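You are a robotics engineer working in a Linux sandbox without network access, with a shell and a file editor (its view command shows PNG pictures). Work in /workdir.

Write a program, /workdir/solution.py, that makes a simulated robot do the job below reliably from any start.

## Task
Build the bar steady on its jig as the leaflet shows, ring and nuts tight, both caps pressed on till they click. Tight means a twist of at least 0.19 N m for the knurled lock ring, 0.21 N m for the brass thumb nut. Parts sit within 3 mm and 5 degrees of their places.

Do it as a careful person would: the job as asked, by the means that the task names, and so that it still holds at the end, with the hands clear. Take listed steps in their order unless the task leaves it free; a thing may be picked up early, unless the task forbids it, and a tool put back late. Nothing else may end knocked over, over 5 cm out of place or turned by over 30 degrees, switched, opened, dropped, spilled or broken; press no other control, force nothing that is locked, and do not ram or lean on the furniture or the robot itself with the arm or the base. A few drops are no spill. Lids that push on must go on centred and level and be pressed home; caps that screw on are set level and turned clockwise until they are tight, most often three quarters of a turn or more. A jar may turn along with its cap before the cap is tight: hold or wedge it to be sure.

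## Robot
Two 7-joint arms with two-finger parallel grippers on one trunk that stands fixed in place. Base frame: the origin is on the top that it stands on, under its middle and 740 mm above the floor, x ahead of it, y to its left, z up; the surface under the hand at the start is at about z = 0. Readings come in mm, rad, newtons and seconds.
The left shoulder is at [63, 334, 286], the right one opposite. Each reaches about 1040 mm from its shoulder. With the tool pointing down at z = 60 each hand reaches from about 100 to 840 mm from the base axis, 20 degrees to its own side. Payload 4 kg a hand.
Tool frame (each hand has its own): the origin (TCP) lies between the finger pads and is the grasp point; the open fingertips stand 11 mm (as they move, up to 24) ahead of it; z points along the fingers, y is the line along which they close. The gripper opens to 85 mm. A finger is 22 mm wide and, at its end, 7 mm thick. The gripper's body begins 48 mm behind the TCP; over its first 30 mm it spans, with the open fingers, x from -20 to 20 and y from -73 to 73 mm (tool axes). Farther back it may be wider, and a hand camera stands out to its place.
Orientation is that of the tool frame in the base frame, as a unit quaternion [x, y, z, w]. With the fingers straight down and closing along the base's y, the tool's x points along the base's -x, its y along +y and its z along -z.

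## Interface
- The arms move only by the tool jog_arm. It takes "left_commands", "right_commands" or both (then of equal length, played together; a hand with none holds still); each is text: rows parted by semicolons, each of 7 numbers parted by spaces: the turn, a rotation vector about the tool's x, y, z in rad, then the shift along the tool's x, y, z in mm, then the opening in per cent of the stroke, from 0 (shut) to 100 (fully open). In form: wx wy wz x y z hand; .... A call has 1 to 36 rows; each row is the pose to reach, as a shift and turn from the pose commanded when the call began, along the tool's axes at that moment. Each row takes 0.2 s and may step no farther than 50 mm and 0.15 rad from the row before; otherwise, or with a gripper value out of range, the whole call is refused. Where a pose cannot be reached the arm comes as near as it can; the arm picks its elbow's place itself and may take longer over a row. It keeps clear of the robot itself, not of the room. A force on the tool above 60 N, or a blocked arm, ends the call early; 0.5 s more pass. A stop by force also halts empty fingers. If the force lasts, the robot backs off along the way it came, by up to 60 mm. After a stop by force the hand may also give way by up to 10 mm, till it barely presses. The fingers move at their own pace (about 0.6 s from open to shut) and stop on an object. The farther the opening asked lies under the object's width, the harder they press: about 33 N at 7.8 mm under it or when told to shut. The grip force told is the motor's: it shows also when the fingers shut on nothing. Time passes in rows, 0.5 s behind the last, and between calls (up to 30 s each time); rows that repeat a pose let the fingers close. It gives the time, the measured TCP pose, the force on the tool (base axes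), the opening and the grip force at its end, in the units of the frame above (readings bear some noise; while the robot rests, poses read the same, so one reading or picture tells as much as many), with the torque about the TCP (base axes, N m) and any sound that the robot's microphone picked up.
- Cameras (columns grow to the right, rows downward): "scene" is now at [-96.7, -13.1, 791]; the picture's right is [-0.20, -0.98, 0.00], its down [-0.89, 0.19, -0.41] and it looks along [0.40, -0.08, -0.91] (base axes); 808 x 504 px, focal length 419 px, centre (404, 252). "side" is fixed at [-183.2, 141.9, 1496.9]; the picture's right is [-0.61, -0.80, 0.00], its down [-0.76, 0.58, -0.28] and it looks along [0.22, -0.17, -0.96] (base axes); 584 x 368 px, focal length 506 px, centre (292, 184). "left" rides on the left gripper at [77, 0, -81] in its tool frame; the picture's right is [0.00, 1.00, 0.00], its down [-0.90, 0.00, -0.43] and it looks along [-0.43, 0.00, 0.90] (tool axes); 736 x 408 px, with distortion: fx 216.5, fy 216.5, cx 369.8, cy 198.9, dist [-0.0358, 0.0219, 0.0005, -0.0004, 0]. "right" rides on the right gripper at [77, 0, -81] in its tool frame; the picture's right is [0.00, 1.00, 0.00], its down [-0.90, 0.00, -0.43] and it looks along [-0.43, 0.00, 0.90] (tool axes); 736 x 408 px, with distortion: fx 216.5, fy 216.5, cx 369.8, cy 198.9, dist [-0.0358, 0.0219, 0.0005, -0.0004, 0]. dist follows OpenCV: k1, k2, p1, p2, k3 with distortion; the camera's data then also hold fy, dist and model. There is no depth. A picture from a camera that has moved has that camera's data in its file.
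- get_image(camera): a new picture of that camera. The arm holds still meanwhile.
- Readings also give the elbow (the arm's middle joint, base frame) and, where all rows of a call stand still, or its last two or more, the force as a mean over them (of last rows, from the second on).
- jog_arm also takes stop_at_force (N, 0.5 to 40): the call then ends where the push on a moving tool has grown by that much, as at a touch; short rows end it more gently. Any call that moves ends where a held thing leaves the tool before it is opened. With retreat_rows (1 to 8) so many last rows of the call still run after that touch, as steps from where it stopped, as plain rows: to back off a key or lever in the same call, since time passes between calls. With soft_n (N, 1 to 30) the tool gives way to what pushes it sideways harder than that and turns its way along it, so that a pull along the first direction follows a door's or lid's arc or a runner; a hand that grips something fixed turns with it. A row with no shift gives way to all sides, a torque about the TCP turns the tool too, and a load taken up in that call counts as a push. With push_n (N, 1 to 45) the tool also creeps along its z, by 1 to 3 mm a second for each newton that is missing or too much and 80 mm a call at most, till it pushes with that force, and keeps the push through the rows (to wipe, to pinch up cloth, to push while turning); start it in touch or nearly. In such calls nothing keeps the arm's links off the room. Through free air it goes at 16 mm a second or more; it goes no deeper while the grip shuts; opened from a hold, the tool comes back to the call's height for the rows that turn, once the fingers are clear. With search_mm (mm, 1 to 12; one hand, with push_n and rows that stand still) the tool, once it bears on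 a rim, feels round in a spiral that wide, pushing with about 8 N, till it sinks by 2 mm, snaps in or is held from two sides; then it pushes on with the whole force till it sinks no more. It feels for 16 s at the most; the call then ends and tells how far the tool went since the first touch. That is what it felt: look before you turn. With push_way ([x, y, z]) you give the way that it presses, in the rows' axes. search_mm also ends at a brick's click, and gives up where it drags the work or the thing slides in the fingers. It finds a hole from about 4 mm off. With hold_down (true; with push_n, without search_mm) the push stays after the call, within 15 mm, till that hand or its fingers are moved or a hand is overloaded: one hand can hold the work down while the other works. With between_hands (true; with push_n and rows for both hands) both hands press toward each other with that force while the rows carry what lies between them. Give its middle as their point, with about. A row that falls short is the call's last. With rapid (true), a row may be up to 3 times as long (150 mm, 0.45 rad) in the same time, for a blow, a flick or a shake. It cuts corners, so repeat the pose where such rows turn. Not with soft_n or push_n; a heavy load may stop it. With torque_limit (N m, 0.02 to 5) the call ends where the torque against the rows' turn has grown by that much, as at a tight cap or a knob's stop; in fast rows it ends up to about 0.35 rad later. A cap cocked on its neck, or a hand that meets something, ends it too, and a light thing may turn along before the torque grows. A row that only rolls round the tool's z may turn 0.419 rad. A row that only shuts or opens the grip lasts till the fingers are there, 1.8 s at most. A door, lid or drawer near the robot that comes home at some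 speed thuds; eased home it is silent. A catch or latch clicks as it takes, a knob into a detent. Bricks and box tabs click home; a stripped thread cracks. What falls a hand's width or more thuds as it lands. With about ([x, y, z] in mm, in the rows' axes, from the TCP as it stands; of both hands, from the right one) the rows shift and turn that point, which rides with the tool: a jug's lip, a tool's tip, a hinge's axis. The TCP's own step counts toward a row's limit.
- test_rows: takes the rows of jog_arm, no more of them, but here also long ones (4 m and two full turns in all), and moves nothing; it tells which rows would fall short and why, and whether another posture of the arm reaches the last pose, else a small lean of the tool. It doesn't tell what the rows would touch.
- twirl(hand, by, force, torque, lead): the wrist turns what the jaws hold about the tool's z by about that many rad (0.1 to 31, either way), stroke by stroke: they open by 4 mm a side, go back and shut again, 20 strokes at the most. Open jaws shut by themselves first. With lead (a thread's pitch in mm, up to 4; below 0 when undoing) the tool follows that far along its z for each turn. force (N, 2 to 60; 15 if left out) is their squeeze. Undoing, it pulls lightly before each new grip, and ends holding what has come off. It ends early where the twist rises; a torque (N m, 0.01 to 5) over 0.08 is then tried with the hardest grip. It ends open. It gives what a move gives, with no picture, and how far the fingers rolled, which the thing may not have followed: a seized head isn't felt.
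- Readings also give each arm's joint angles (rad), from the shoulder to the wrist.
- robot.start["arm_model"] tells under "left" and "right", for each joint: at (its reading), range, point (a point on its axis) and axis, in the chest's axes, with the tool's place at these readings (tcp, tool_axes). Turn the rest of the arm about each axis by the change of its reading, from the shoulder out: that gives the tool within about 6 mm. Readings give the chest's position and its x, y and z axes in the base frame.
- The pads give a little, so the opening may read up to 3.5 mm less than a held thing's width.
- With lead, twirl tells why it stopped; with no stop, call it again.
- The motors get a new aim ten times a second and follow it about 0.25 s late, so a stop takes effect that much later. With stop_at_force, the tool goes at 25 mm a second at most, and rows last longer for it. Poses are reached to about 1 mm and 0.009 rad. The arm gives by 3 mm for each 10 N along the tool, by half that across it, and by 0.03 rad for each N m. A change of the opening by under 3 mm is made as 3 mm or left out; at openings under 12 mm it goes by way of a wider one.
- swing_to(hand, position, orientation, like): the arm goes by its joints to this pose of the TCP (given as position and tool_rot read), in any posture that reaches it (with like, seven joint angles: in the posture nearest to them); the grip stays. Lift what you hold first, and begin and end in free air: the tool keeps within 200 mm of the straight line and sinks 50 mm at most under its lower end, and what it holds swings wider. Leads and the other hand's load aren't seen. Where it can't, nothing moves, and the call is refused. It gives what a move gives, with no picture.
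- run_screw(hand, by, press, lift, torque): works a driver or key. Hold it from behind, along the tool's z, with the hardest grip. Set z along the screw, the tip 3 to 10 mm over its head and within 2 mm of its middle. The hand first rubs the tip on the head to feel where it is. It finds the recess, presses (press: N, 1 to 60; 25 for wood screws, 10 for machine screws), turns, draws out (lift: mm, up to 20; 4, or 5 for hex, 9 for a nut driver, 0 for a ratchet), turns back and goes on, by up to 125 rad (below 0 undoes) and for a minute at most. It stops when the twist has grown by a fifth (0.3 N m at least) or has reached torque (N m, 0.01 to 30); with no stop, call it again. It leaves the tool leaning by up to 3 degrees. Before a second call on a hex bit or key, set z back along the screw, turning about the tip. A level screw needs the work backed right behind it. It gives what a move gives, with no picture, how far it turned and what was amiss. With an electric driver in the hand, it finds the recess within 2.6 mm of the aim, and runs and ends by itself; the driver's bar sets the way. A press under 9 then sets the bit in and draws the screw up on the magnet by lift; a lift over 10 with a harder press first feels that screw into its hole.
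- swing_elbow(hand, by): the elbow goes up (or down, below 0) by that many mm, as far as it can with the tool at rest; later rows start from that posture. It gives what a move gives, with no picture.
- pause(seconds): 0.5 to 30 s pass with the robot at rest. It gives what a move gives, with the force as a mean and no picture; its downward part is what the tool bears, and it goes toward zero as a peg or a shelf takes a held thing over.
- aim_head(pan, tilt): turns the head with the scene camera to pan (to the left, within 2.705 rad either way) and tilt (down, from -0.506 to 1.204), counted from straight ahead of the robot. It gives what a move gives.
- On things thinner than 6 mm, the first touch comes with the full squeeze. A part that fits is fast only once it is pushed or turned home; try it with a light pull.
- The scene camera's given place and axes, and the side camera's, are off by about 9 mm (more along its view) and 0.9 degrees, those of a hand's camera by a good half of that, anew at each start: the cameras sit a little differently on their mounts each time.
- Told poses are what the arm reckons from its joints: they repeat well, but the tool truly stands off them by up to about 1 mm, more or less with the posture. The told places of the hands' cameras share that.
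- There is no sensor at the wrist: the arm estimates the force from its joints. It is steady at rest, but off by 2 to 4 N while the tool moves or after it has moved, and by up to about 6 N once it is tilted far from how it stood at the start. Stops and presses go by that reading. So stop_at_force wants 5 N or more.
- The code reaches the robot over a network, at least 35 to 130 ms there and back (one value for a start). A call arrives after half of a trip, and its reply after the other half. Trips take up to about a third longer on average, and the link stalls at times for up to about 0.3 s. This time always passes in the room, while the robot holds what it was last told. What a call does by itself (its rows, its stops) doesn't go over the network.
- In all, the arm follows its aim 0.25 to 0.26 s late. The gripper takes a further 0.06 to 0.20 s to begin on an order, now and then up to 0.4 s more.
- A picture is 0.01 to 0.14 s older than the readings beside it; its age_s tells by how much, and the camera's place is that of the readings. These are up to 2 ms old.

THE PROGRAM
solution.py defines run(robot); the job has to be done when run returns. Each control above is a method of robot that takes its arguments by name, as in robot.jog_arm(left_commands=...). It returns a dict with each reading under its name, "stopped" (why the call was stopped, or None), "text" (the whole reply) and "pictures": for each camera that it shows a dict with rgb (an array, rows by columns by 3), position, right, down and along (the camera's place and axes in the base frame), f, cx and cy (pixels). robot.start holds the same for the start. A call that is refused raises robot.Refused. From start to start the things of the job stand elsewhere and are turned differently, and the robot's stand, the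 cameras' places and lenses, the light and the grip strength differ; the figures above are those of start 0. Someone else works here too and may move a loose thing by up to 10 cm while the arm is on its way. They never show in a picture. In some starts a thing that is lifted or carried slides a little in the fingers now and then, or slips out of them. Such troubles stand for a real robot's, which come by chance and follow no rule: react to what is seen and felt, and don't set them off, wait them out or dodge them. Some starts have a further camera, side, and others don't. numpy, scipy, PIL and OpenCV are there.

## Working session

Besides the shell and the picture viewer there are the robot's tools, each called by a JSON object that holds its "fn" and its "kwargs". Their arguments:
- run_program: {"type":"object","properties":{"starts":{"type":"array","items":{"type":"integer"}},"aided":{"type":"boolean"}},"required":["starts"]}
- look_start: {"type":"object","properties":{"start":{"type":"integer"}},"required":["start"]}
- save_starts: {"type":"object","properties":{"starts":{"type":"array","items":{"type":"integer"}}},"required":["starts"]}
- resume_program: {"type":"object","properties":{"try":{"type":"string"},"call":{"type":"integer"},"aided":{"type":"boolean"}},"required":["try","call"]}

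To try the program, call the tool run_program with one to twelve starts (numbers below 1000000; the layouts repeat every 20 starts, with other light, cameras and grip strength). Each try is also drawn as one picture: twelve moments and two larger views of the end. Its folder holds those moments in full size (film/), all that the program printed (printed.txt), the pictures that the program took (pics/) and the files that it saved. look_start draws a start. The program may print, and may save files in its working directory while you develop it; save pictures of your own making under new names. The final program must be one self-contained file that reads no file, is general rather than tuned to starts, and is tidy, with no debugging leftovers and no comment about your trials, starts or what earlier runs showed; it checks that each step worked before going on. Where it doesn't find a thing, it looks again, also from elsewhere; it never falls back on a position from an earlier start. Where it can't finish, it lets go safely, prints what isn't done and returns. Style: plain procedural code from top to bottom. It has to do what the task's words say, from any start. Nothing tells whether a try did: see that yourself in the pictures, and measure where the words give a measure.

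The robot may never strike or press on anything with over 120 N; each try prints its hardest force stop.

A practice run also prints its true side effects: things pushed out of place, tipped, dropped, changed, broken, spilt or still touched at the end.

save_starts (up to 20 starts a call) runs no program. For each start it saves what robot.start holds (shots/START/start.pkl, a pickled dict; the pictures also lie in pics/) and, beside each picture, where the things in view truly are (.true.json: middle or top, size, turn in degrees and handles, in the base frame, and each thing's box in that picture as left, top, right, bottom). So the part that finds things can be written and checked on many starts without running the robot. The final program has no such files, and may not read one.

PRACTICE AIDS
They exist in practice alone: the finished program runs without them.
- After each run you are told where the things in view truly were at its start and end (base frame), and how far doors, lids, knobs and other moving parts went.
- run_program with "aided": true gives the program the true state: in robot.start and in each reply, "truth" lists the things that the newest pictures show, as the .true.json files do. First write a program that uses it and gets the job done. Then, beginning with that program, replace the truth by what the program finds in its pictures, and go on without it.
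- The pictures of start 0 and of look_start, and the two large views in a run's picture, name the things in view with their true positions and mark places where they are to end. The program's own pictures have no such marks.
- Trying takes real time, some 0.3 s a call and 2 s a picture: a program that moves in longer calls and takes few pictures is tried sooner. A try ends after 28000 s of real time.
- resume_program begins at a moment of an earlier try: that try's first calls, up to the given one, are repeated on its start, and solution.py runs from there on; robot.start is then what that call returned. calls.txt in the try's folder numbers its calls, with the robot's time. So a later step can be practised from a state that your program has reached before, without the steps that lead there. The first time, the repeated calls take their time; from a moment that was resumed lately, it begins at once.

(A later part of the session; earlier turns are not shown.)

View /workdir/tmp/a.png

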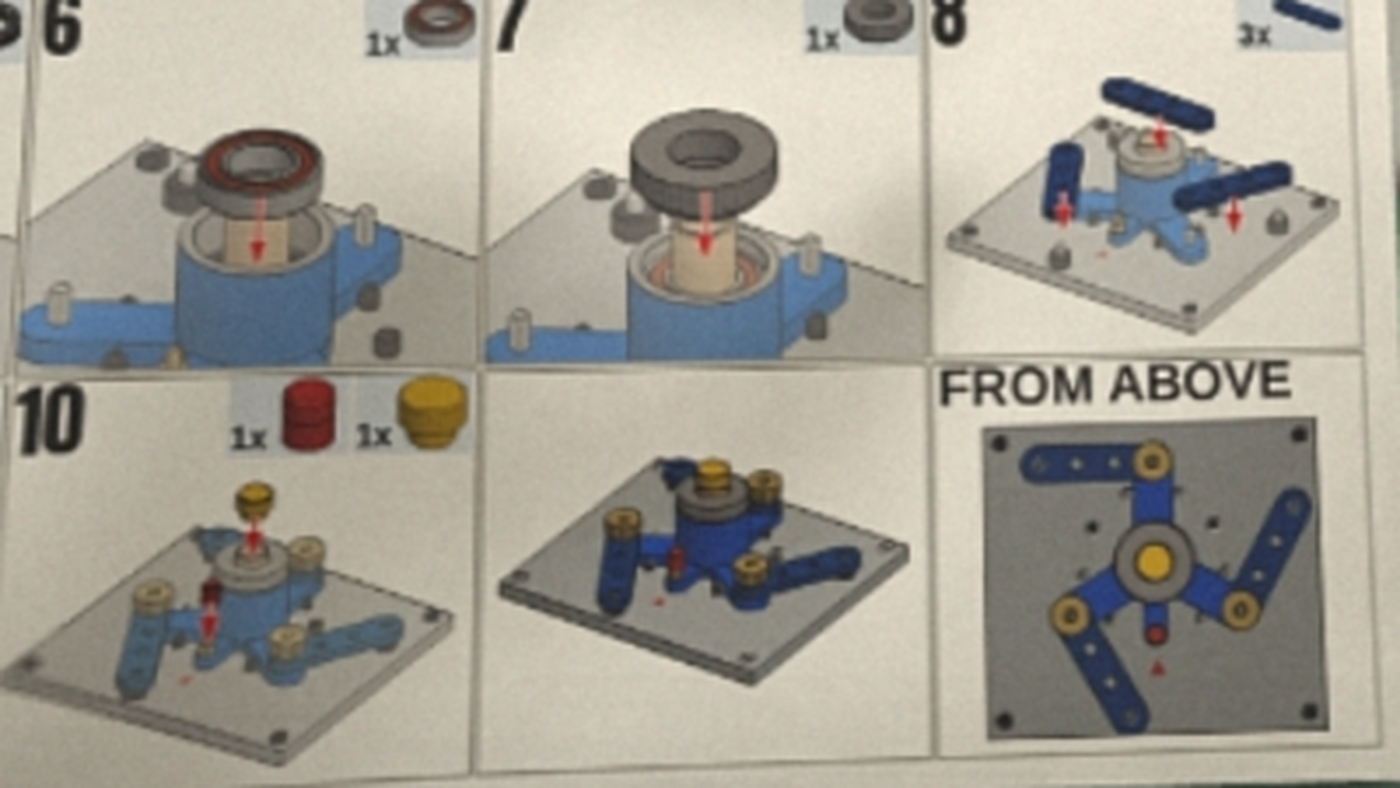

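View /workdir/tmp/b.png

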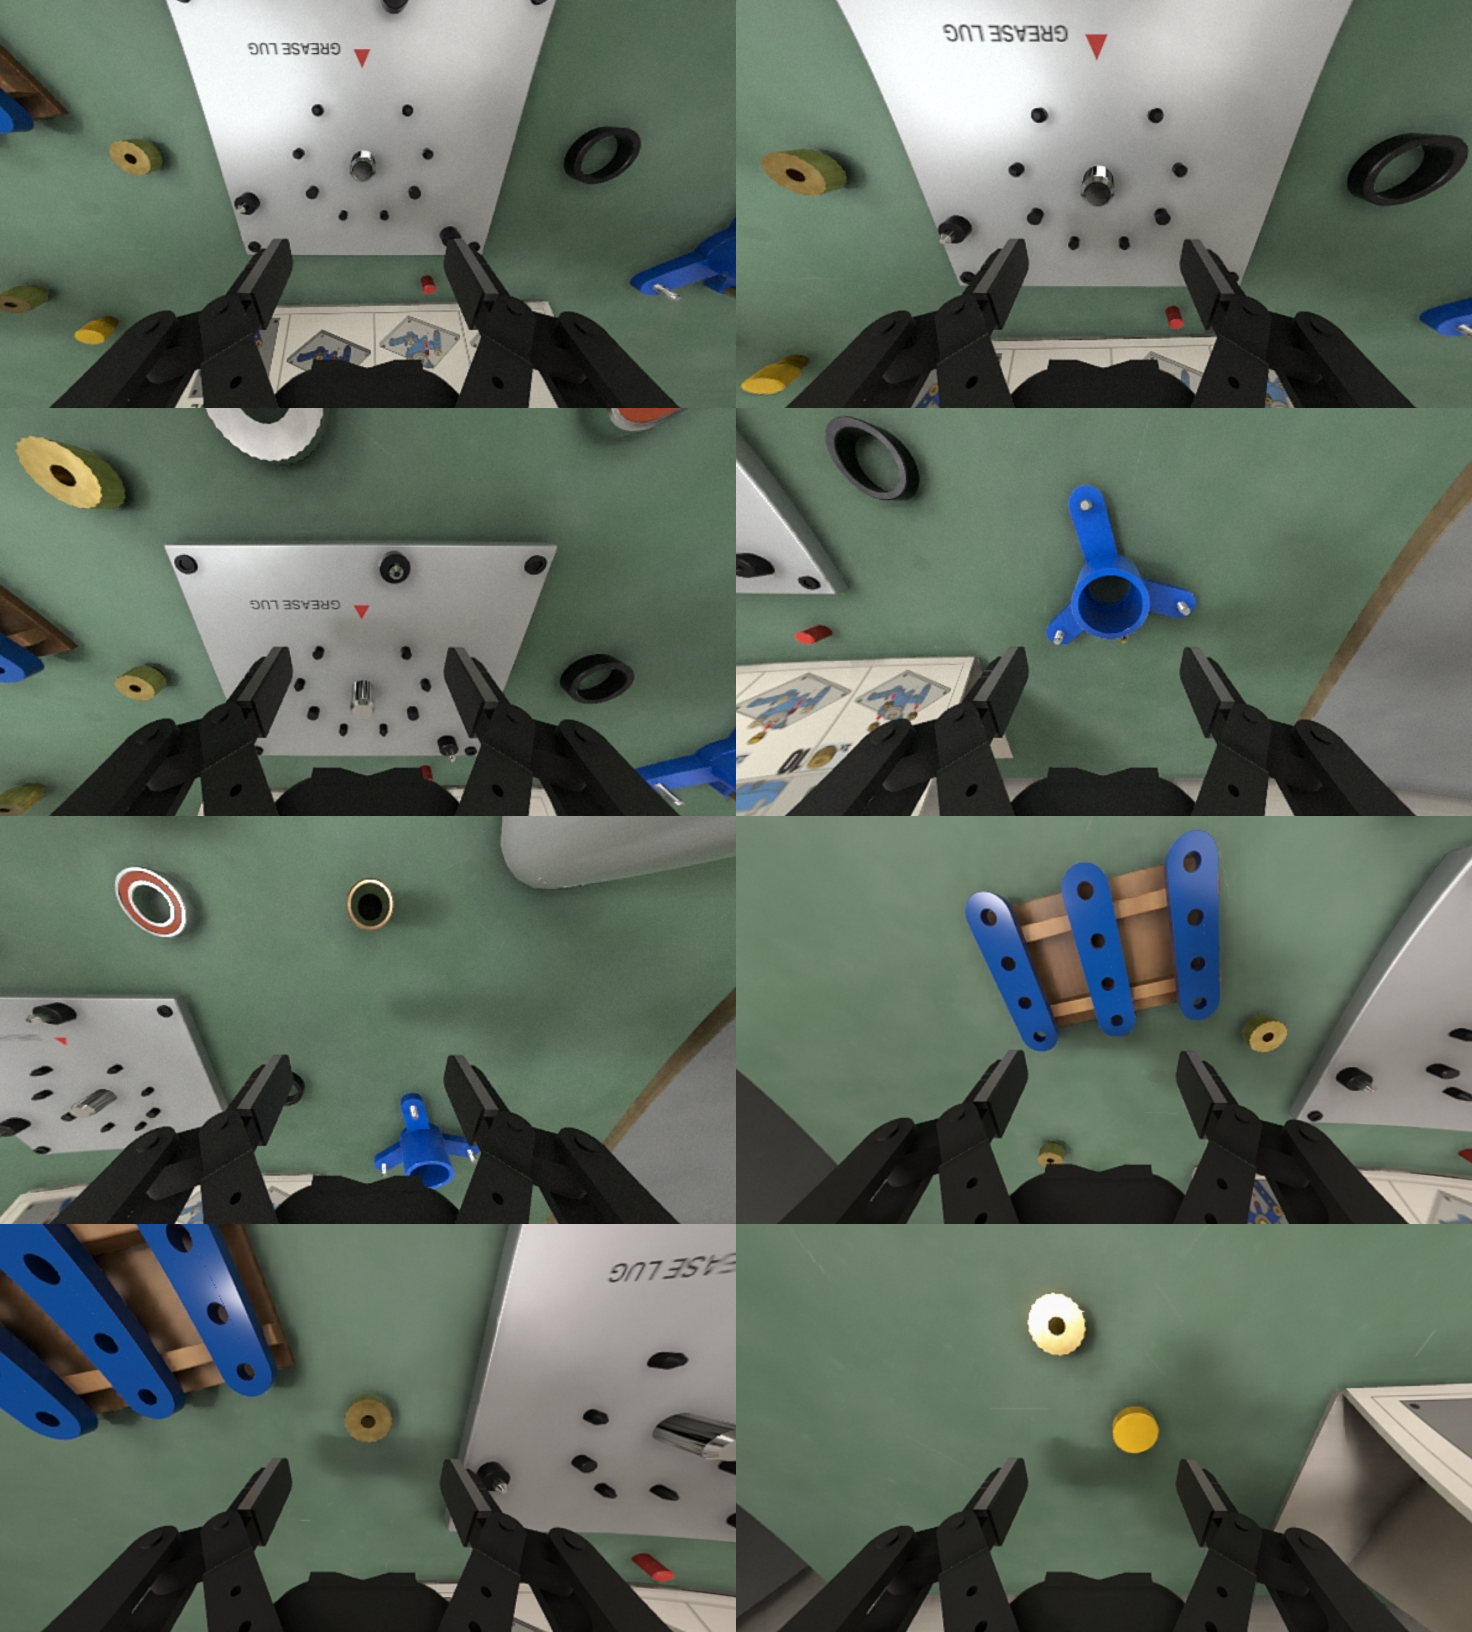

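```bash
cd /workdir; python3 - <<'E'
import json,glob,pickle,numpy as np
from scipy.spatial.transform import Rotation as Rot
np.set_printoptions(precision=3,suppress=True,linewidth=200)
for i in range(20):
    d=pickle.load(open(f'/workdir/shots/{i}/start.pkl','rb'))
    s=d['pictures']['scene']
    out=f"{i} scene {s['position']} f{s['f']} {s['rgb'].shape[:2]} {s.get('dist')} "
    for h in ('left','right'):
        p=d['pictures'][h]; R=Rot.from_quat(d[h+'_tool_rot']).as_matrix()
        out+=f"| {R.T@(p['position']-d[h+'_position'])} {R.T@p['along']} f{p['f']} {p['cx']} {p['cy']} {p['rgb'].shape[:2]} "
        if h=='left': out+=str(p['dist'][:2])
    print(out, d['arm_model']['left']['point'][0], d['left_width'])
E
sed -n 1,3p runs/002_start0/printed.txt; ls -la --time-style=full-iso runs/002_start0 | head -8; which gcc g++ cc; python3 -c "import numba" ; python3 -c "import matplotlib; print('mpl')"; python3 --version
```

```text
0 scene [-96.7 -13.1 791. ] f418.6 (504, 808) None | [ 77.364  -0.282 -81.446] [-0.429  0.001  0.903] f216.5 369.8 198.9 (408, 736) [-0.036  0.022]| [ 77.   -0.3 -82.1] [-0.43   0.001  0.903] f216.5 369.8 198.9 (408, 736)  [60.0, 330.0, -128.3] 85.3
1 scene [-103.   -21.2  788.3] f330.7 (504, 808) None | [ 76.6     0.163 -81.7  ] [-0.43  -0.001  0.903] f216.5 369.8 198.9 (408, 736) [-0.036  0.022]| [ 75.9   0.1 -80.2] [-0.431  0.001  0.902] f216.5 369.8 198.9 (408, 736)  [60.0, 330.0, -128.3] 85.2
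2 scene [-92.2  -6.8 793.8] f393.7 (504, 808) None | [ 77.237   0.137 -81.755] [-0.431 -0.001  0.902] f216.5 369.8 198.9 (408, 736) [-0.036  0.022]| [ 77.136   0.109 -82.154] [-0.43  -0.001  0.903] f216.5 369.8 198.9 (408, 736)  [60.0, 330.0, -128.3] 85.2
3 scene [-89.4  -4.2 796.1] f329.6 (504, 808) None | [ 77.2     0.437 -81.501] [-0.43  -0.     0.903] f216.5 369.8 198.9 (408, 736) [-0.036  0.022]| [ 77.136   0.4   -82.254] [-0.429 -0.001  0.903] f216.5 369.8 198.9 (408, 736)  [60.0, 330.0, -128.3] 85.2
4 scene [-101.3  -13.7  787.9] f384.1 (504, 808) None | [ 76.5   0.3 -81.6] [-0.43  -0.001  0.903] f216.5 369.8 198.9 (408, 736) [-0.036  0.022]| [ 76.7   0.  -82.3] [-0.43  -0.     0.903] f216.5 369.8 198.9 (408, 736)  [60.0, 330.0, -128.3] 85.2
5 scene [-99.6 -22.7 791. ] f319.1 (504, 808) None | [ 76.9  -0.2 -82. ] [-0.43  -0.     0.903] f216.5 369.8 198.9 (408, 736) [-0.036  0.022]| [ 76.836  -0.564 -82.053] [-0.43   0.001  0.903] f216.5 369.8 198.9 (408, 736)  [60.0, 330.0, -128.3] 85.3
6 scene [-95.4 -13.6 792.2] f333.1 (504, 808) None | [ 77.3   0.  -81.5] [-0.431  0.     0.902] f216.5 369.8 198.9 (408, 736) [-0.036  0.022]| [ 77.   -0.2 -82. ] [-0.431  0.001  0.902] f216.5 369.8 198.9 (408, 736)  [60.0, 330.0, -128.3] 85.0
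7 scene [-91.4 -10.4 794.9] f312.9 (504, 808) None | [ 77.1  -0.6 -81.7] [-0.431  0.     0.902] f216.5 369.8 198.9 (408, 736) [-0.036  0.022]| [ 77.   -0.3 -81.9] [-0.431  0.001  0.902] f216.5 369.8 198.9 (408, 736)  [60.0, 330.0, -128.3] 85.2
8 scene [-105.5  -26.5  788.1] f351.8 (504, 808) None | [ 76.7   0.3 -81.8] [-0.431 -0.001  0.902] f216.5 369.8 198.9 (408, 736) [-0.036  0.022]| [ 76.739   0.303 -82.153] [-0.431 -0.001  0.903] f216.5 369.8 198.9 (408, 736)  [60.0, 330.0, -128.3] 85.3
9 scene [-92.1 -27.2 798.4] f324.9 (504, 808) None | [ 77.   -0.3 -81.8] [-0.429 -0.001  0.903] f216.5 369.8 198.9 (408, 736) [-0.036  0.022]| [ 76.8  -0.3 -82. ] [-0.429 -0.001  0.903] f216.5 369.8 198.9 (408, 736)  [60.0, 330.0, -128.3] 85.3
10 scene [-101.5  -15.7  788.1] f327.7 (504, 808) None | [ 77.      0.054 -81.3  ] [-0.43  -0.002  0.903] f216.5 369.8 198.9 (408, 736) [-0.036  0.022]| [ 77.1     0.363 -81.699] [-0.43  -0.002  0.903] f216.5 369.8 198.9 (408, 736)  [60.0, 330.0, -128.3] 85.3
11 scene [-90.9 -29.3 800.3] f339.1 (504, 808) None | [ 77.   -0.3 -81.2] [-0.431 -0.     0.902] f216.5 369.8 198.9 (408, 736) [-0.036  0.022]| [ 76.8    -0.064 -81.9  ] [-0.431  0.001  0.902] f216.5 369.8 198.9 (408, 736)  [60.0, 330.0, -128.3] 85.1
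12 scene [-97.9  -9.2 789.7] f391.8 (504, 808) None | [ 77.264  -0.182 -81.546] [-0.43   0.001  0.903] f216.5 369.8 198.9 (408, 736) [-0.036  0.022]| [ 76.936  -0.064 -82.154] [-0.43   0.002  0.903] f216.5 369.8 198.9 (408, 736)  [60.0, 330.0, -128.3] 85.2
13 scene [-104.7   41.2  794.6] f318.3 (504, 808) None | [ 77.136  -0.454 -81.754] [-0.431  0.001  0.902] f216.5 369.8 198.9 (408, 736) [-0.036  0.022]| [ 76.7  -0.4 -82.1] [-0.431  0.002  0.902] f216.5 369.8 198.9 (408, 736)  [60.0, 330.0, -128.3] 85.2
14 scene [-96.8 -16.6 791.6] f408.9 (504, 808) None | [ 77.2    -0.237 -81.601] [-0.43   0.     0.903] f216.5 369.8 198.9 (408, 736) [-0.036  0.022]| [ 77.035   0.3   -82.354] [-0.43  -0.     0.903] f216.5 369.8 198.9 (408, 736)  [60.0, 330.0, -128.3] 85.2
15 scene [-117.9   43.6  788. ] f358.8 (504, 808) None | [ 77.263  -0.4   -81.646] [-0.432  0.     0.902] f216.5 369.8 198.9 (408, 736) [-0.036  0.022]| [ 77.   -0.3 -82.4] [-0.43   0.     0.903] f216.5 369.8 198.9 (408, 736)  [60.0, 330.0, -128.3] 85.3
16 scene [-94.4  -6.6 792. ] f410.0 (504, 808) None | [ 77.001   0.346 -81.6  ] [-0.43  -0.     0.903] f216.5 369.8 198.9 (408, 736) [-0.036  0.022]| [ 77.    0.1 -82.2] [-0.43  -0.     0.903] f216.5 369.8 198.9 (408, 736)  [60.0, 330.0, -128.3] 85.2
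17 scene [-90.  -17.6 797.4] f314.0 (504, 808) None | [ 76.6   0.3 -81.5] [-0.429 -0.001  0.904] f216.5 369.8 198.9 (408, 736) [-0.036  0.022]| [ 76.7     0.047 -82.4  ] [-0.429 -0.001  0.903] f216.5 369.8 198.9 (408, 736)  [60.0, 330.0, -128.3] 85.2
18 scene [-110.8   35.3  788.1] f358.6 (504, 808) None | [ 76.9  -0.3 -81.4] [-0.43   0.001  0.903] f216.5 369.8 198.9 (408, 736) [-0.036  0.022]| [ 76.8    -0.036 -81.8  ] [-0.431 -0.     0.903] f216.5 369.8 198.9 (408, 736)  [60.0, 330.0, -128.3] 85.1
19 scene [-90.8   3.8 794.8] f325.0 (504, 808) None | [ 77.3   0.1 -81.8] [-0.43  -0.001  0.903] f216.5 369.8 198.9 (408, 736) [-0.036  0.022]| [ 76.9  -0.1 -80.6] [-0.43  -0.001  0.903] f216.5 369.8 198.9 (408, 736)  [60.0, 330.0, -128.3] 85.2
left [575.6  10.  288.5] [575.2, 9.7, 288.5] None [] 1.9
time: 1.9
left_position: [575.2, 9.7, 288.5]
total 13720
drwxr-xr-x 4 agent agent    4096 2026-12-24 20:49:09.412540814 +0000 .
drwxr-xr-x 3 agent agent    4096 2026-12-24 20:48:25.684538723 +0000 ..
-rw-r--r-- 1 agent agent     729 1970-01-01 00:00:00.000000000 +0000 calls.txt
-rw-r--r-- 1 agent agent  903645 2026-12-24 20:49:02.429285576 +0000 cap.pkl
drwxr-xr-x 2 agent agent    4096 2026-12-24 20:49:09.404540813 +0000 film
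-rw-r--r-- 1 agent agent 1346513 1970-01-01 00:00:00.000000000 +0000 film.png
-rw-r--r-- 1 agent agent  903644 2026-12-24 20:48:47.712811207 +0000 hous.pkl
Python 3.13.15which: no gcc in (/usr/local/sbin:/usr/local/bin:/usr/sbin:/usr/bin:/sbin:/bin)
which: no g++ in (/usr/local/sbin:/usr/local/bin:/usr/sbin:/usr/bin:/sbin:/bin)
which: no cc in (/usr/local/sbin:/usr/local/bin:/usr/sbin:/usr/bin:/sbin:/bin)
Traceback (most recent call last):
  File "<string>", line 1, in <module>
    import numba
ModuleNotFoundError: No module named 'numba'
Traceback (most recent call last):
  File "<string>", line 1, in <module>
    import matplotlib; print('mpl')
    ^^^^^^^^^^^^^^^^^
ModuleNotFoundError: No module named 'matplotlib'
```

View /workdir/runs/002_start0/film.png

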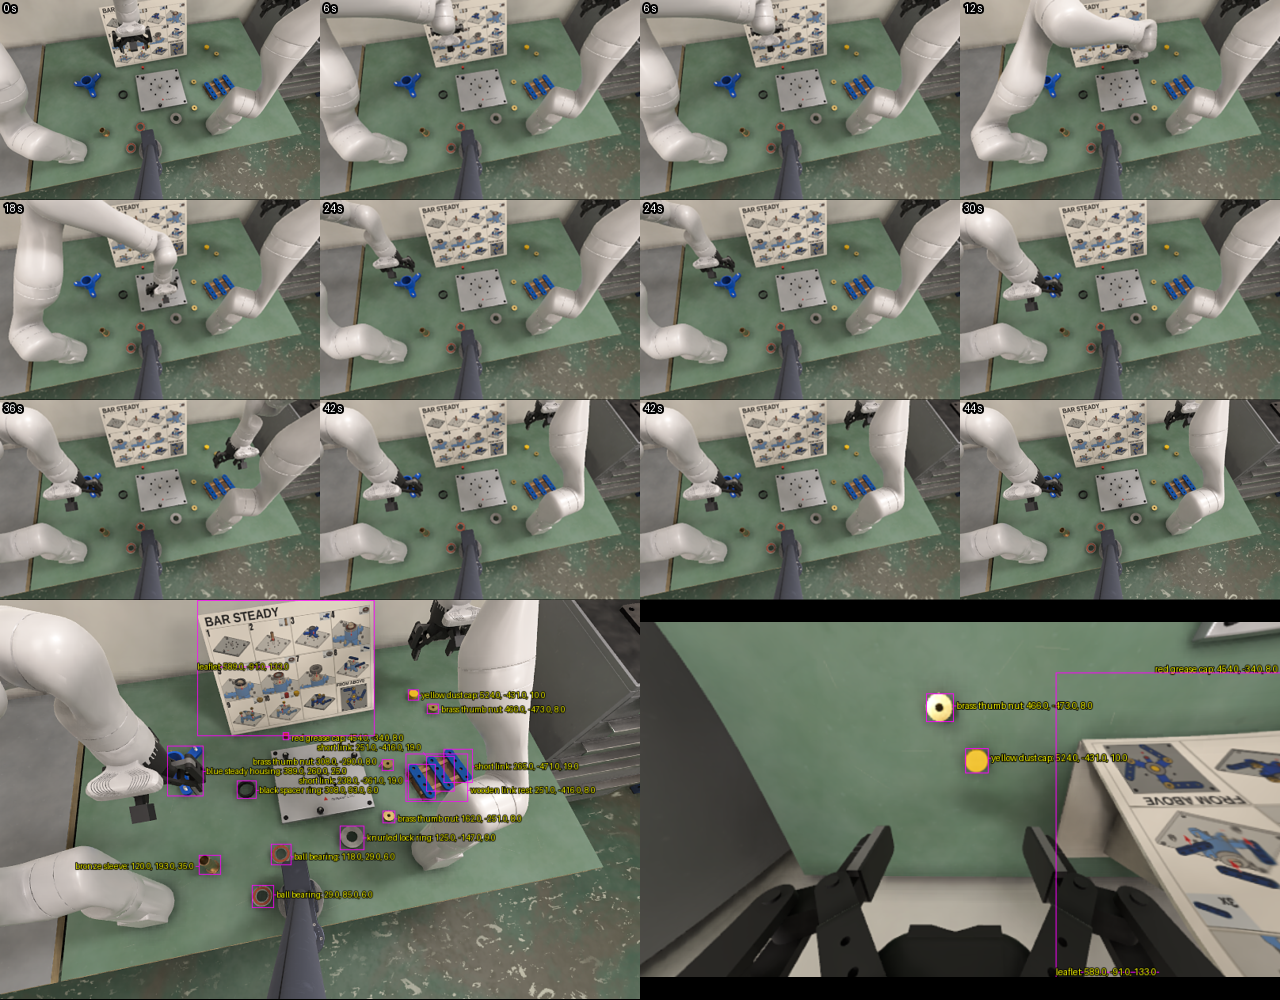

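```bash
cd /workdir; mkdir -p dev; cat > dev/base.py <<'E'
import numpy as np, pickle, time
from scipy.spatial.transform import Rotation as Rot
np.set_printoptions(precision=2, suppress=True, linewidth=200)
S = {}
def init(robot):
    S['robot'] = robot
    for h in ('left','right'):
        S[h] = [np.array(robot.start[h+'_position'], float), Rot.from_quat(robot.start[h+'_tool_rot']).as_matrix(), min(100, robot.start[h+'_width']/0.85)]
        if robot.start[h+'_finger_force']>5: S[h][2]=0
def down(yaw=0, pitch=0):
    return Rot.from_euler('z', yaw, degrees=True).as_matrix() @ Rot.from_euler('y', -pitch, degrees=True).as_matrix() @ np.diag([-1.,1,-1])
def rows_to(h, p, R, grip, step=40, hold=0):
    p0, R0, g = S[h]
    d = R0.T @ (np.array(p, float)-p0); w = Rot.from_matrix(R0.T@R).as_rotvec()
    n = max(1, int(np.ceil(max(np.linalg.norm(d)/step, np.linalg.norm(w)/0.14))))
    return ';'.join(' '.join('%.4f'%v for v in [*(w*min(k,n)/n), *(d*min(k,n)/n), grip]) for k in range(1, n+1+hold))
def rep(h, r, tag=''):
    print(tag, h, 'at', r[h+'_position'], r[h+'_tool_rot'], 'F', r[h+'_ft_force'], 'M', r[h+'_moment'], 'w', r[h+'_width'], r[h+'_finger_force'], r['stopped'], 't', r['time'],
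          {k:v for k,v in r.items() if not k.startswith(('left_','right_','chest','head','left j','right j')) and k not in ('time','stopped','text','truth','pictures')})
def move(h, p=None, R=None, grip=None, step=40, hold=0, quiet=False, **kw):
    p = S[h][0] if p is None else np.array(p, float)
    R = S[h][1] if R is None else R
    grip = S[h][2] if grip is None else grip
    r = S['robot'].jog_arm(**{h+'_commands': rows_to(h,p,R,grip,step,hold)}, **kw)
    S[h] = [p, R, grip]
    if r['stopped'] or 'push_n' in kw or 'soft_n' in kw: sync(h, r)
    if not quiet: rep(h, r, str(p))
    return r
def sync(h, r):
    S[h][0] = np.array(r[h+'_position'], float); S[h][1] = Rot.from_quat(r[h+'_tool_rot']).as_matrix()
def shot(h, name):
    r = S['robot'].get_image(camera=h)
    pickle.dump(r, open(name+'.pkl','wb'))
    return r
def look(h, target, yaw, pitch, dist, name):
    R = down(yaw, pitch)
    al = R @ np.array([-0.43,0,0.903])
    # put the target 12 degrees above the picture's middle
    al = R @ Rot.from_euler('y', 12, degrees=True).as_matrix() @ np.array([-0.43,0,0.903])
    p = np.array(target) - al*dist - R@np.array([77,0,-81.])
    r = move(h, p, R, hold=1)
    shot(h, name)
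    return r
E
cat > dev/e2.py <<'E'
def run(robot):
    init(robot)
    J = np.array([322,-106,10.])
    k=0
    for yaw,pitch,dist in [(0,-13,230),(0,-13,170),(0,10,190),(45,-5,190),(90,-13,200),(90,15,180),(135,0,190),(180,-13,210),(180,15,190),(225,0,190),(270,0,190),(180,0,240),(90,0,240),(30,0,240)]:
        look('left', J, yaw,pitch,dist,'jigL%02d'%k); k+=1
    r = robot.test_rows(left_commands='0 0 0 0 300 0 100; 0 0 0 300 300 0 100; 0 0 2 300 300 0 100'); print(r)
    r = robot.test_rows(left_commands='0 0 0 0 30 0 100'); print(r)
    move('left',[300,0,200],down(90))
    # post close up
    look('left', J+[0,0,10], 60, 25, 150, 'post0')
    look('left', J+[0,0,10], 60, -20, 140, 'post1')
    move('left',[300,0,200],down(90))
    H = np.array([389,260,25.])
    move('left',[389,260,200],down(90))
    k=0
    for yaw,pitch,dist in [(0,-13,190),(90,-13,190),(150,15,190),(180,30,190),(210,10,190),(180,-13,190)]:
        look('left', H, yaw,pitch,dist,'hous%02d'%k); k+=1
    move('left',[389,200,200],down(180))
    move('left',[200,150,200],down(180))
    look('left', [120,193,50], 180, 25, 175, 'sleeve0')
    look('left', [120,193,60], 180, 0, 150, 'sleeve1')
    move('left',[300,150,250],down(180))
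    move('left',[350,400,250],down(90))
    k=0
    move('right',[330,-400,250],down(0))
    for yaw,pitch,dist in [(0,-13,230),(0,10,190),(-45,-5,190),(-90,-13,200),(-90,15,180),(-135,0,190),(-180,-13,210),(-180,15,190),(-225,0,190),(-180,0,240),(-90,0,240)]:
        look('right', J, yaw,pitch,dist,'jigR%02d'%k); k+=1
    move('right',[330,-400,200],down(-90))
    k=0
    for yaw,pitch,dist in [(-90,-13,170),(-166,-13,170),(-166,30,170),(-80,30,170)]:
        look('right', [251,-416,20], yaw,pitch,dist,'link%02d'%k); k+=1
E
cat dev/base.py dev/e2.py > solution.py
```

```text
(no output)
```

{"fn": "run_program", "kwargs": {"starts": [0], "aided": true}}

```text
start 0: the program ran to its end; ended at 97 s after 89 calls; force stops 0; side effects: none; picture: runs/003_start0/film.png
truly, at the start (base frame, mm): bronze sleeve middle [120.0, 193.0, 35.0], turned 140.0 degrees; blue steady housing middle [389.0, 260.0, 25.0], turned 105.0 degrees; ball bearing middle [118.0, 29.0, 6.0], turned -149.0 degrees; ball bearing middle [29.0, 85.0, 6.0], turned -5.0 degrees; black spacer ring middle [308.0, 93.0, 6.0], turned 25.0 degrees; short link middle [238.0, -361.0, 19.0], turned 14.0 degrees; short link middle [251.0, -416.0, 19.0], turned 14.0 degrees; short link middle [265.0, -471.0, 19.0], turned 14.0 degrees; knurled lock ring middle [125.0, -147.0, 9.0], turned 95.0 degrees; brass thumb nut middle [308.0, -290.0, 8.0], turned -162.0 degrees; brass thumb nut middle [162.0, -251.0, 8.0], turned -123.0 degrees; brass thumb nut middle [466.0, -473.0, 8.0], turned 2.0 degrees; yellow dust cap middle [524.0, -431.0, 10.0], turned 34.0 degrees; red grease cap middle [454.0, -34.0, 8.0], turned -36.0 degrees; leaflet middle [589.0, -91.0, 133.0], turned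 -88.0 degrees; rusty tack plate middle [450.0, -980.0, 225.0], turned 0.0 degrees
truly, at the end (base frame, mm): bronze sleeve middle [120.0, 193.0, 35.0], turned 140.0 degrees; blue steady housing middle [389.0, 260.0, 25.0], turned 105.0 degrees; ball bearing middle [118.0, 29.0, 6.0], turned -149.0 degrees; ball bearing middle [29.0, 85.0, 6.0], turned -5.0 degrees; black spacer ring middle [308.0, 93.0, 6.0], turned 25.0 degrees; short link middle [238.0, -361.0, 19.0], turned 14.0 degrees; short link middle [251.0, -416.0, 19.0], turned 14.0 degrees; short link middle [265.0, -471.0, 19.0], turned 14.0 degrees; knurled lock ring middle [125.0, -147.0, 9.0], turned 95.0 degrees; brass thumb nut middle [308.0, -290.0, 8.0], turned -162.0 degrees; brass thumb nut middle [162.0, -251.0, 8.0], turned -123.0 degrees; brass thumb nut middle [466.0, -473.0, 8.0], turned 2.0 degrees; yellow dust cap middle [524.0, -431.0, 10.0], turned 34.0 degrees; red grease cap middle [454.0, -34.0, 8.0], turned -36.0 degrees; leaflet middle [589.0, -91.0, 133.0], turned -88.0 degrees
m and 0.105 rad)'}
[ 298.84 -129.16  113.81] right at [347.0, -140.0, 110.1] [0.411, 0.911, 0.021, -0.037] F [-0.4, -0.2, 1.6] M [-0.08, -0.02, -0.07] w 85.3 0.1 None t 77.1 {'right hand out of reach, approached as far as the arm can': 'row 1 (row 1: joint 6, 7 at its end (1 is at the shoulder); short by 4.0 mm and 0.122 rad)'}
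[ 266.89 -106.    123.78] right at [345.8, -141.9, 110.4] [0.418, 0.907, 0.025, -0.042] F [0.1, 0.1, -0.7] M [-0.09, 0.12, -0.12] w 85.3 0.0 None t 78.0 {'right hand out of reach, approached as far as the arm can': 'row 1 (row 1: joint 6, 7 at its end (1 is at the shoulder); short by 5.0 mm and 0.122 rad)'}
[ 317.23 -106.    118.75] right at [344.4, -142.1, 110.1] [0.419, 0.907, 0.023, -0.033] F [-0.3, -0.8, 0.1] M [-0.09, -0.18, -0.07] w 85.3 0.1 None t 78.9 {'right hand out of reach, approached as far as the arm can': 'row 1 (row 1: joint 6, 7 at its end (1 is at the shoulder); short by 12.0 mm and 0.105 rad)'}
[298.84 -82.84 113.81] right at [344.1, -143.2, 109.6] [0.419, 0.907, 0.023, -0.033] F [-0.9, -0.4, -0.2] M [-0.15, -0.24, -0.09] w 85.3 0.1 None t 79.8 {'right hand out of reach, approached as far as the arm can': 'row 1 (row 1: joint 6, 7 at its end (1 is at the shoulder); short by 4.0 mm and 0.122 rad)'}
[ 300.89 -106.    162.44] right at [346.2, -122.6, 160.1] [0.04, 0.998, 0.036, -0.023] F [-0.7, 0.2, -0.1] M [-0.27, 0.01, -0.07] w 85.3 0.0 None t 81.9 {}
[ 322.   -127.11  162.44] right at [326.8, -100.3, 162.3] [-0.677, 0.735, 0.042, 0.009] F [-0.7, -2.0, 0.1] M [0.02, -0.17, -0.23] w 85.3 0.0 None t 85.2 {}
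[ 330. -400.  200.] right at [342.7, 168.3, 217.9] [-0.676, 0.736, 0.04, 0.006] F [-1.6, -1.2, -0.2] M [0.12, -0.37, -0.12] w 85.3 0.1 None t 87.2 {}
[ 251.   -471.43   93.78] right at [422.2, 239.1, 113.5] [-0.676, 0.732, -0.037, -0.072] F [-2.6, -0.5, -0.9] M [-0.04, -0.29, 0.1] w 85.3 0.1 None t 90.0 {}
[ 197.22 -429.41   93.78] right at [422.2, 239.1, 113.5] [-0.676, 0.732, -0.037, -0.072] F [-2.5, -0.4, -0.9] M [-0.05, -0.3, 0.09] w 85.3 0.1 None t 90.8 {'right hand out of reach, approached as far as the arm can': 'row 1 (row 1: joint 4 at its end (1 is at the shoulder); short by 7.0 mm and 0.14 rad)'}
[ 260.49 -413.64  111.76] right at [418.2, 172.9, 126.8] [-0.645, 0.706, 0.215, 0.201] F [0.6, -2.7, -0.2] M [0.2, -0.04, -0.04] w 85.3 0.0 None t 93.7 {}
[ 249.3  -406.37  111.76] right at [428.3, 181.1, 126.2] [0.956, -0.061, -0.282, -0.056] F [-1.9, -1.5, 1.0] M [0.18, -0.3, -0.24] w 85.3 0.1 None t 96.7 {}
```

```bash
cd /workdir; cut -c1-420 runs/003_start0/printed.txt | head -36
```

```text
[ 376.95 -106.    143.78] left at [376.6, -105.8, 143.5] [0.0, 0.994, 0.0, -0.113] F [1.8, 2.5, 1.7] M [-0.34, 0.21, 0.06] w 85.3 0.1 None t 1.6 {}
[ 377.43 -106.     83.78] left at [376.8, -106.0, 82.8] [0.0, 0.994, 0.001, -0.113] F [0.5, 1.1, -1.2] M [-0.2, 0.1, 0.15] w 85.3 0.1 None t 2.9 {}
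[ 336.23 -106.    117.92] left at [336.1, -106.0, 117.9] [-0.002, 0.996, -0.002, 0.086] F [0.2, 0.9, 2.0] M [-0.24, -0.02, 0.02] w 85.3 0.0 None t 4.4 {}
[351.47 -76.53 110.56] left at [351.4, -76.3, 110.2] [-0.384, 0.922, -0.015, -0.042] F [0.5, 1.4, -0.1] M [-0.36, -0.01, 0.03] w 85.3 0.0 None t 6.4 {}
[322.   -50.81 113.78] left at [322.1, -50.4, 113.2] [0.703, -0.702, 0.081, 0.08] F [0.5, 0.8, -1.7] M [-0.2, 0.03, -0.03] w 85.3 0.2 None t 8.5 {}
[322.   -96.46 109.96] left at [321.4, -96.6, 109.8] [-0.701, 0.701, 0.092, 0.094] F [2.8, 0.3, -0.2] M [-0.1, 0.26, 0.11] w 85.3 0.1 None t 10.2 {}
[298.84 -82.84 113.81] left at [298.6, -82.6, 114.2] [0.925, -0.381, 0.0, 0.002] F [0.0, 1.0, 0.5] M [-0.2, -0.09, 0.0] w 85.3 0.2 None t 12.2 {}
[ 266.89 -106.    123.78] left at [266.6, -105.8, 123.9] [0.994, 0.0, 0.113, -0.002] F [1.0, 1.1, -1.3] M [-0.22, -0.11, 0.01] w 85.3 0.0 None t 14.3 {}
[ 317.23 -106.    118.75] left at [317.0, -105.8, 118.7] [0.992, -0.001, -0.13, 0.001] F [0.3, -0.1, -0.7] M [-0.17, 0.02, -0.01] w 85.3 0.1 None t 15.9 {}
[ 298.84 -129.16  113.81] left at [298.8, -129.1, 113.8] [0.925, 0.381, 0.002, 0.001] F [-0.1, 1.1, 0.3] M [-0.23, -0.1, 0.06] w 85.3 0.1 None t 18.0 {}
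[ 322.   -138.76  113.81] left at [321.9, -138.9, 113.9] [0.708, 0.706, 0.001, -0.001] F [0.5, 0.0, -0.5] M [-0.13, 0.07, -0.03] w 85.3 0.0 None t 20.1 {}
[ 300.89 -106.    162.44] left at [300.9, -105.5, 162.4] [1.0, -0.002, 0.0, -0.001] F [0.7, 1.5, 0.3] M [-0.25, 0.03, 0.01] w 85.3 0.1 None t 23.4 {}
[322.   -84.89 162.44] left at [321.8, -84.9, 162.4] [0.708, -0.707, 0.001, -0.001] F [1.1, 0.6, 1.9] M [-0.17, 0.06, -0.02] w 85.3 0.0 None t 26.6 {}
[340.29 -95.44 162.44] left at [339.7, -95.2, 162.6] [-0.259, 0.966, -0.002, 0.0] F [0.1, -0.4, -0.1] M [-0.03, -0.08, 0.09] w 85.3 0.0 None t 29.1 {}
{'stopped': None, 'text': "left hand would fall short: row 2, 3 (row 2: the arm would meet the robot's body; short by 127.0 mm and 0.0 rad; no clear posture reaches the last pose from here)", 'left hand would fall short': "row 2, 3 (row 2: the arm would meet the robot's body; short by 127.0 mm and 0.0 rad; no clear posture reaches the last pose from here)", 'truth': [{'name': 'bronze sleeve', 'centre': [120.0, 193.0,
{'stopped': None, 'text': 'every row is in reach', 'every row is in reach': '', 'truth': [{'name': 'bronze sleeve', 'centre': [120.0, 193.0, 35.0], 'size': [32.0, 32.0, 70.0], 'yaw': 140.0, 'tilt': 0, 'foot_top_z': [0.0, 70.0]}, {'name': 'blue steady housing', 'centre': [389.0, 260.0, 25.0], 'size': [149.0, 142.0, 50.0], 'yaw': 105.0, 'tilt': 0, 'foot_top_z': [0.0, 50.0]}, {'name': 'ball bearing', 'centre': [118.0, 2
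[300.   0. 200.] left at [299.2, 0.5, 199.6] [-0.707, 0.708, -0.002, -0.001] F [1.6, 2.7, -0.1] M [-0.51, 0.14, 0.1] w 85.3 0.1 None t 31.5 {}
[327.35 -96.73  96.6 ] left at [326.8, -97.3, 95.9] [-0.487, 0.846, 0.109, 0.188] F [1.3, -2.3, 0.5] M [0.2, 0.09, 0.19] w 85.3 0.0 None t 33.3 {}
[352.3  -53.53  56.66] left at [352.4, -53.5, 56.9] [-0.492, 0.854, -0.086, -0.15] F [2.0, 2.8, -1.2] M [-0.57, 0.23, -0.04] w 85.3 0.0 None t 35.3 {}
[300.   0. 200.] left at [299.8, 0.8, 200.3] [0.708, -0.706, 0.002, 0.001] F [-0.2, 1.3, 0.2] M [-0.34, -0.1, -0.01] w 85.3 0.0 None t 37.0 {}
[389. 260. 200.] left at [388.5, 260.2, 199.9] [-0.707, 0.707, -0.001, -0.002] F [1.4, 1.5, 0.6] M [-0.27, -0.02, 0.15] w 85.3 0.0 None t 39.1 {}
[444.27 260.   118.78] left at [444.6, 260.1, 118.6] [0.0, 0.994, 0.0, -0.112] F [0.6, 1.3, -1.4] M [-0.39, 0.1, 0.09] w 85.3 0.0 None t 42.3 {}
[389.   315.27 118.78] left at [388.8, 315.6, 118.2] [-0.702, 0.703, -0.08, -0.082] F [1.2, 0.8, -0.2] M [-0.19, 0.09, 0.02] w 85.3 0.0 None t 45.6 {}
[384.87 262.39 133.75] left at [385.2, 261.7, 133.7] [0.957, -0.258, -0.128, -0.035] F [2.6, 1.5, -0.3] M [-0.28, 0.3, 0.14] w 85.3 0.1 None t 48.3 {}
[412.54 260.   131.28] left at [412.4, 259.8, 131.3] [0.965, -0.001, -0.261, -0.003] F [0.3, 2.7, -1.8] M [-0.38, 0.09, 0.23] w 85.3 0.0 None t 50.1 {}
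[376.67 252.88 132.92] left at [375.9, 252.9, 133.2] [0.962, 0.258, -0.084, 0.023] F [0.8, 2.0, 0.7] M [-0.38, 0.1, 0.02] w 85.3 0.0 None t 52.0 {}
[333.73 260.   118.78] left at [333.8, 259.5, 119.4] [0.994, -0.001, 0.112, 0.001] F [-0.4, -0.9, 0.4] M [0.08, -0.34, 0.07] w 85.3 0.0 None t 53.9 {}
[389. 200. 200.] left at [388.4, 200.0, 200.0] [1.0, 0.001, 0.002, -0.003] F [1.0, 1.9, -1.3] M [-0.41, -0.03, 0.04] w 85.3 0.1 None t 55.3 {}
[200. 150. 200.] left at [199.4, 150.7, 200.3] [1.0, 0.001, 0.002, 0.002] F [0.7, 1.6, -1.7] M [-0.25, -0.08, 0.0] w 85.3 0.1 None t 57.1 {}
[124.85 193.   146.18] left at [124.4, 193.0, 146.2] [0.976, -0.002, -0.217, -0.001] F [0.5, 0.3, 0.1] M [-0.02, 0.14, 0.08] w 85.3 0.0 None t 58.7 {}
[ 77.93 193.   124.9 ] left at [110.7, 193.5, 139.6] [0.988, -0.002, -0.151, 0.0] F [2.2, 0.1, -0.2] M [-0.02, 0.34, 0.11] w 85.3 0.0 None t 59.9 {'left hand out of reach, approached as far as the arm can': 'row 2 (row 2: joint 4 at its end (1 is at the shoulder); short by 10.0 mm and 0.087 rad)'}
[300. 150. 250.] left at [359.7, 150.3, 192.9] [0.989, -0.002, -0.149, 0.001] F [1.5, 1.1, -2.1] M [-0.28, 0.24, 0.03] w 85.3 0.0 None t 61.9 {}
[350. 400. 250.] left at [407.3, 400.1, 178.5] [-0.698, 0.7, 0.106, -0.108] F [2.2, 1.0, -1.1] M [-0.18, 0.26, 0.06] w 85.3 0.0 None t 64.9 {}
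[ 330. -400.  250.] right at [329.2, -400.3, 249.9] [0.0, 1.0, -0.001, 0.001] F [-0.9, -1.9, -0.2] M [0.06, -0.18, 0.04] w 85.3 0.0 None t 67.0 {}
[ 376.95 -106.    143.78] right at [376.6, -106.0, 143.4] [0.001, 0.994, -0.002, -0.112] F [-0.7, -0.6, 0.1] M [-0.07, -0.14, 0.01] w 85.3 0.0 None t 70.5 {}
[ 336.23 -106.    117.92] right at [336.2, -106.1, 118.0] [0.002, 0.996, -0.001, 0.087] F [-0.6, -0.3, -0.4] M [-0.26, -0.11, -0.17] w 85.3 0.0 None t 72.0 {}
```

```bash
cd /workdir; cut -c1-330 runs/003_start0/printed.txt | sed -n 37,39p; cat > dev/mont.py <<'E'
import sys,pickle,numpy as np
from PIL import Image, ImageDraw
def load(p):
    if p.endswith('.pkl'):
        r=pickle.load(open(p,'rb')); return list(r['pictures'].values())[0]['rgb']
    return np.array(Image.open(p).convert('RGB'))
def mont(items,out,cols=3,scale=1,gamma=1):
    ims=[]
    for it in items:
        p,box=(it if isinstance(it,tuple) else (it,None))
        a=load(p) if isinstance(p,str) else p
        if gamma!=1: a=(255*(a/255.)**gamma).astype(np.uint8)
        im=Image.fromarray(a)
        if box: im=im.crop(box)
        im=im.resize((int(im.width*scale),int(im.height*scale)),Image.BICUBIC)
        if isinstance(p,str): ImageDraw.Draw(im).text((3,3),p.split('/')[-1],fill=(255,255,0))
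        ims.append(im)
    w=max(i.width for i in ims);h=max(i.height for i in ims)
    W=Image.new('RGB',(w*cols,h*((len(ims)+cols-1)//cols)))
    for k,im in enumerate(ims): W.paste(im,((k%cols)*w,(k//cols)*h))
    W.save(out)
E
python3 -c "
import sys; sys.path.insert(0,'dev')
from mont import *
d='runs/003_start0/'
mont([(d+n+'.pkl',(290,90,450,220)) for n in ['post0','post1','sleeve0','hous00','hous01','hous02','hous03','hous04','hous05']],'tmp/a.png',3,3,0.75)
"
```

```text
[ 351.47 -135.47  110.56] right at [351.8, -135.6, 110.5] [0.383, 0.923, 0.014, -0.04] F [0.2, -0.8, 0.2] M [-0.04, 0.18, -0.26] w 85.3 0.0 None t 74.5 {}
[ 322.   -161.19  113.78] right at [348.9, -139.1, 110.5] [0.41, 0.911, 0.025, -0.042] F [-0.7, -0.2, 1.2] M [-0.15, -0.07, -0.05] w 85.3 0.1 None t 75.4 {'right hand out of reach, approached as far as the arm can': 'row 1 (row 1: joint 6, 7 at its end (1 is at the shoulder); short by 2.0 mm and 0.07 rad)'}
[ 322.   -115.54  109.96] right at [347.3, -139.3, 110.5] [0.411, 0.911, 0.021, -0.037] F [-0.6, -0.7, 2.2] M [0.04, -0.02, -0.04] w 85.3 0.1 None t 76.2 {'right hand out of reach, approached as far as the arm can': 'row 1 (row 1: joint 6, 7 at its end (1 is at the shoulder); short by 11.0 mm and 0.105 rad)'}
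```

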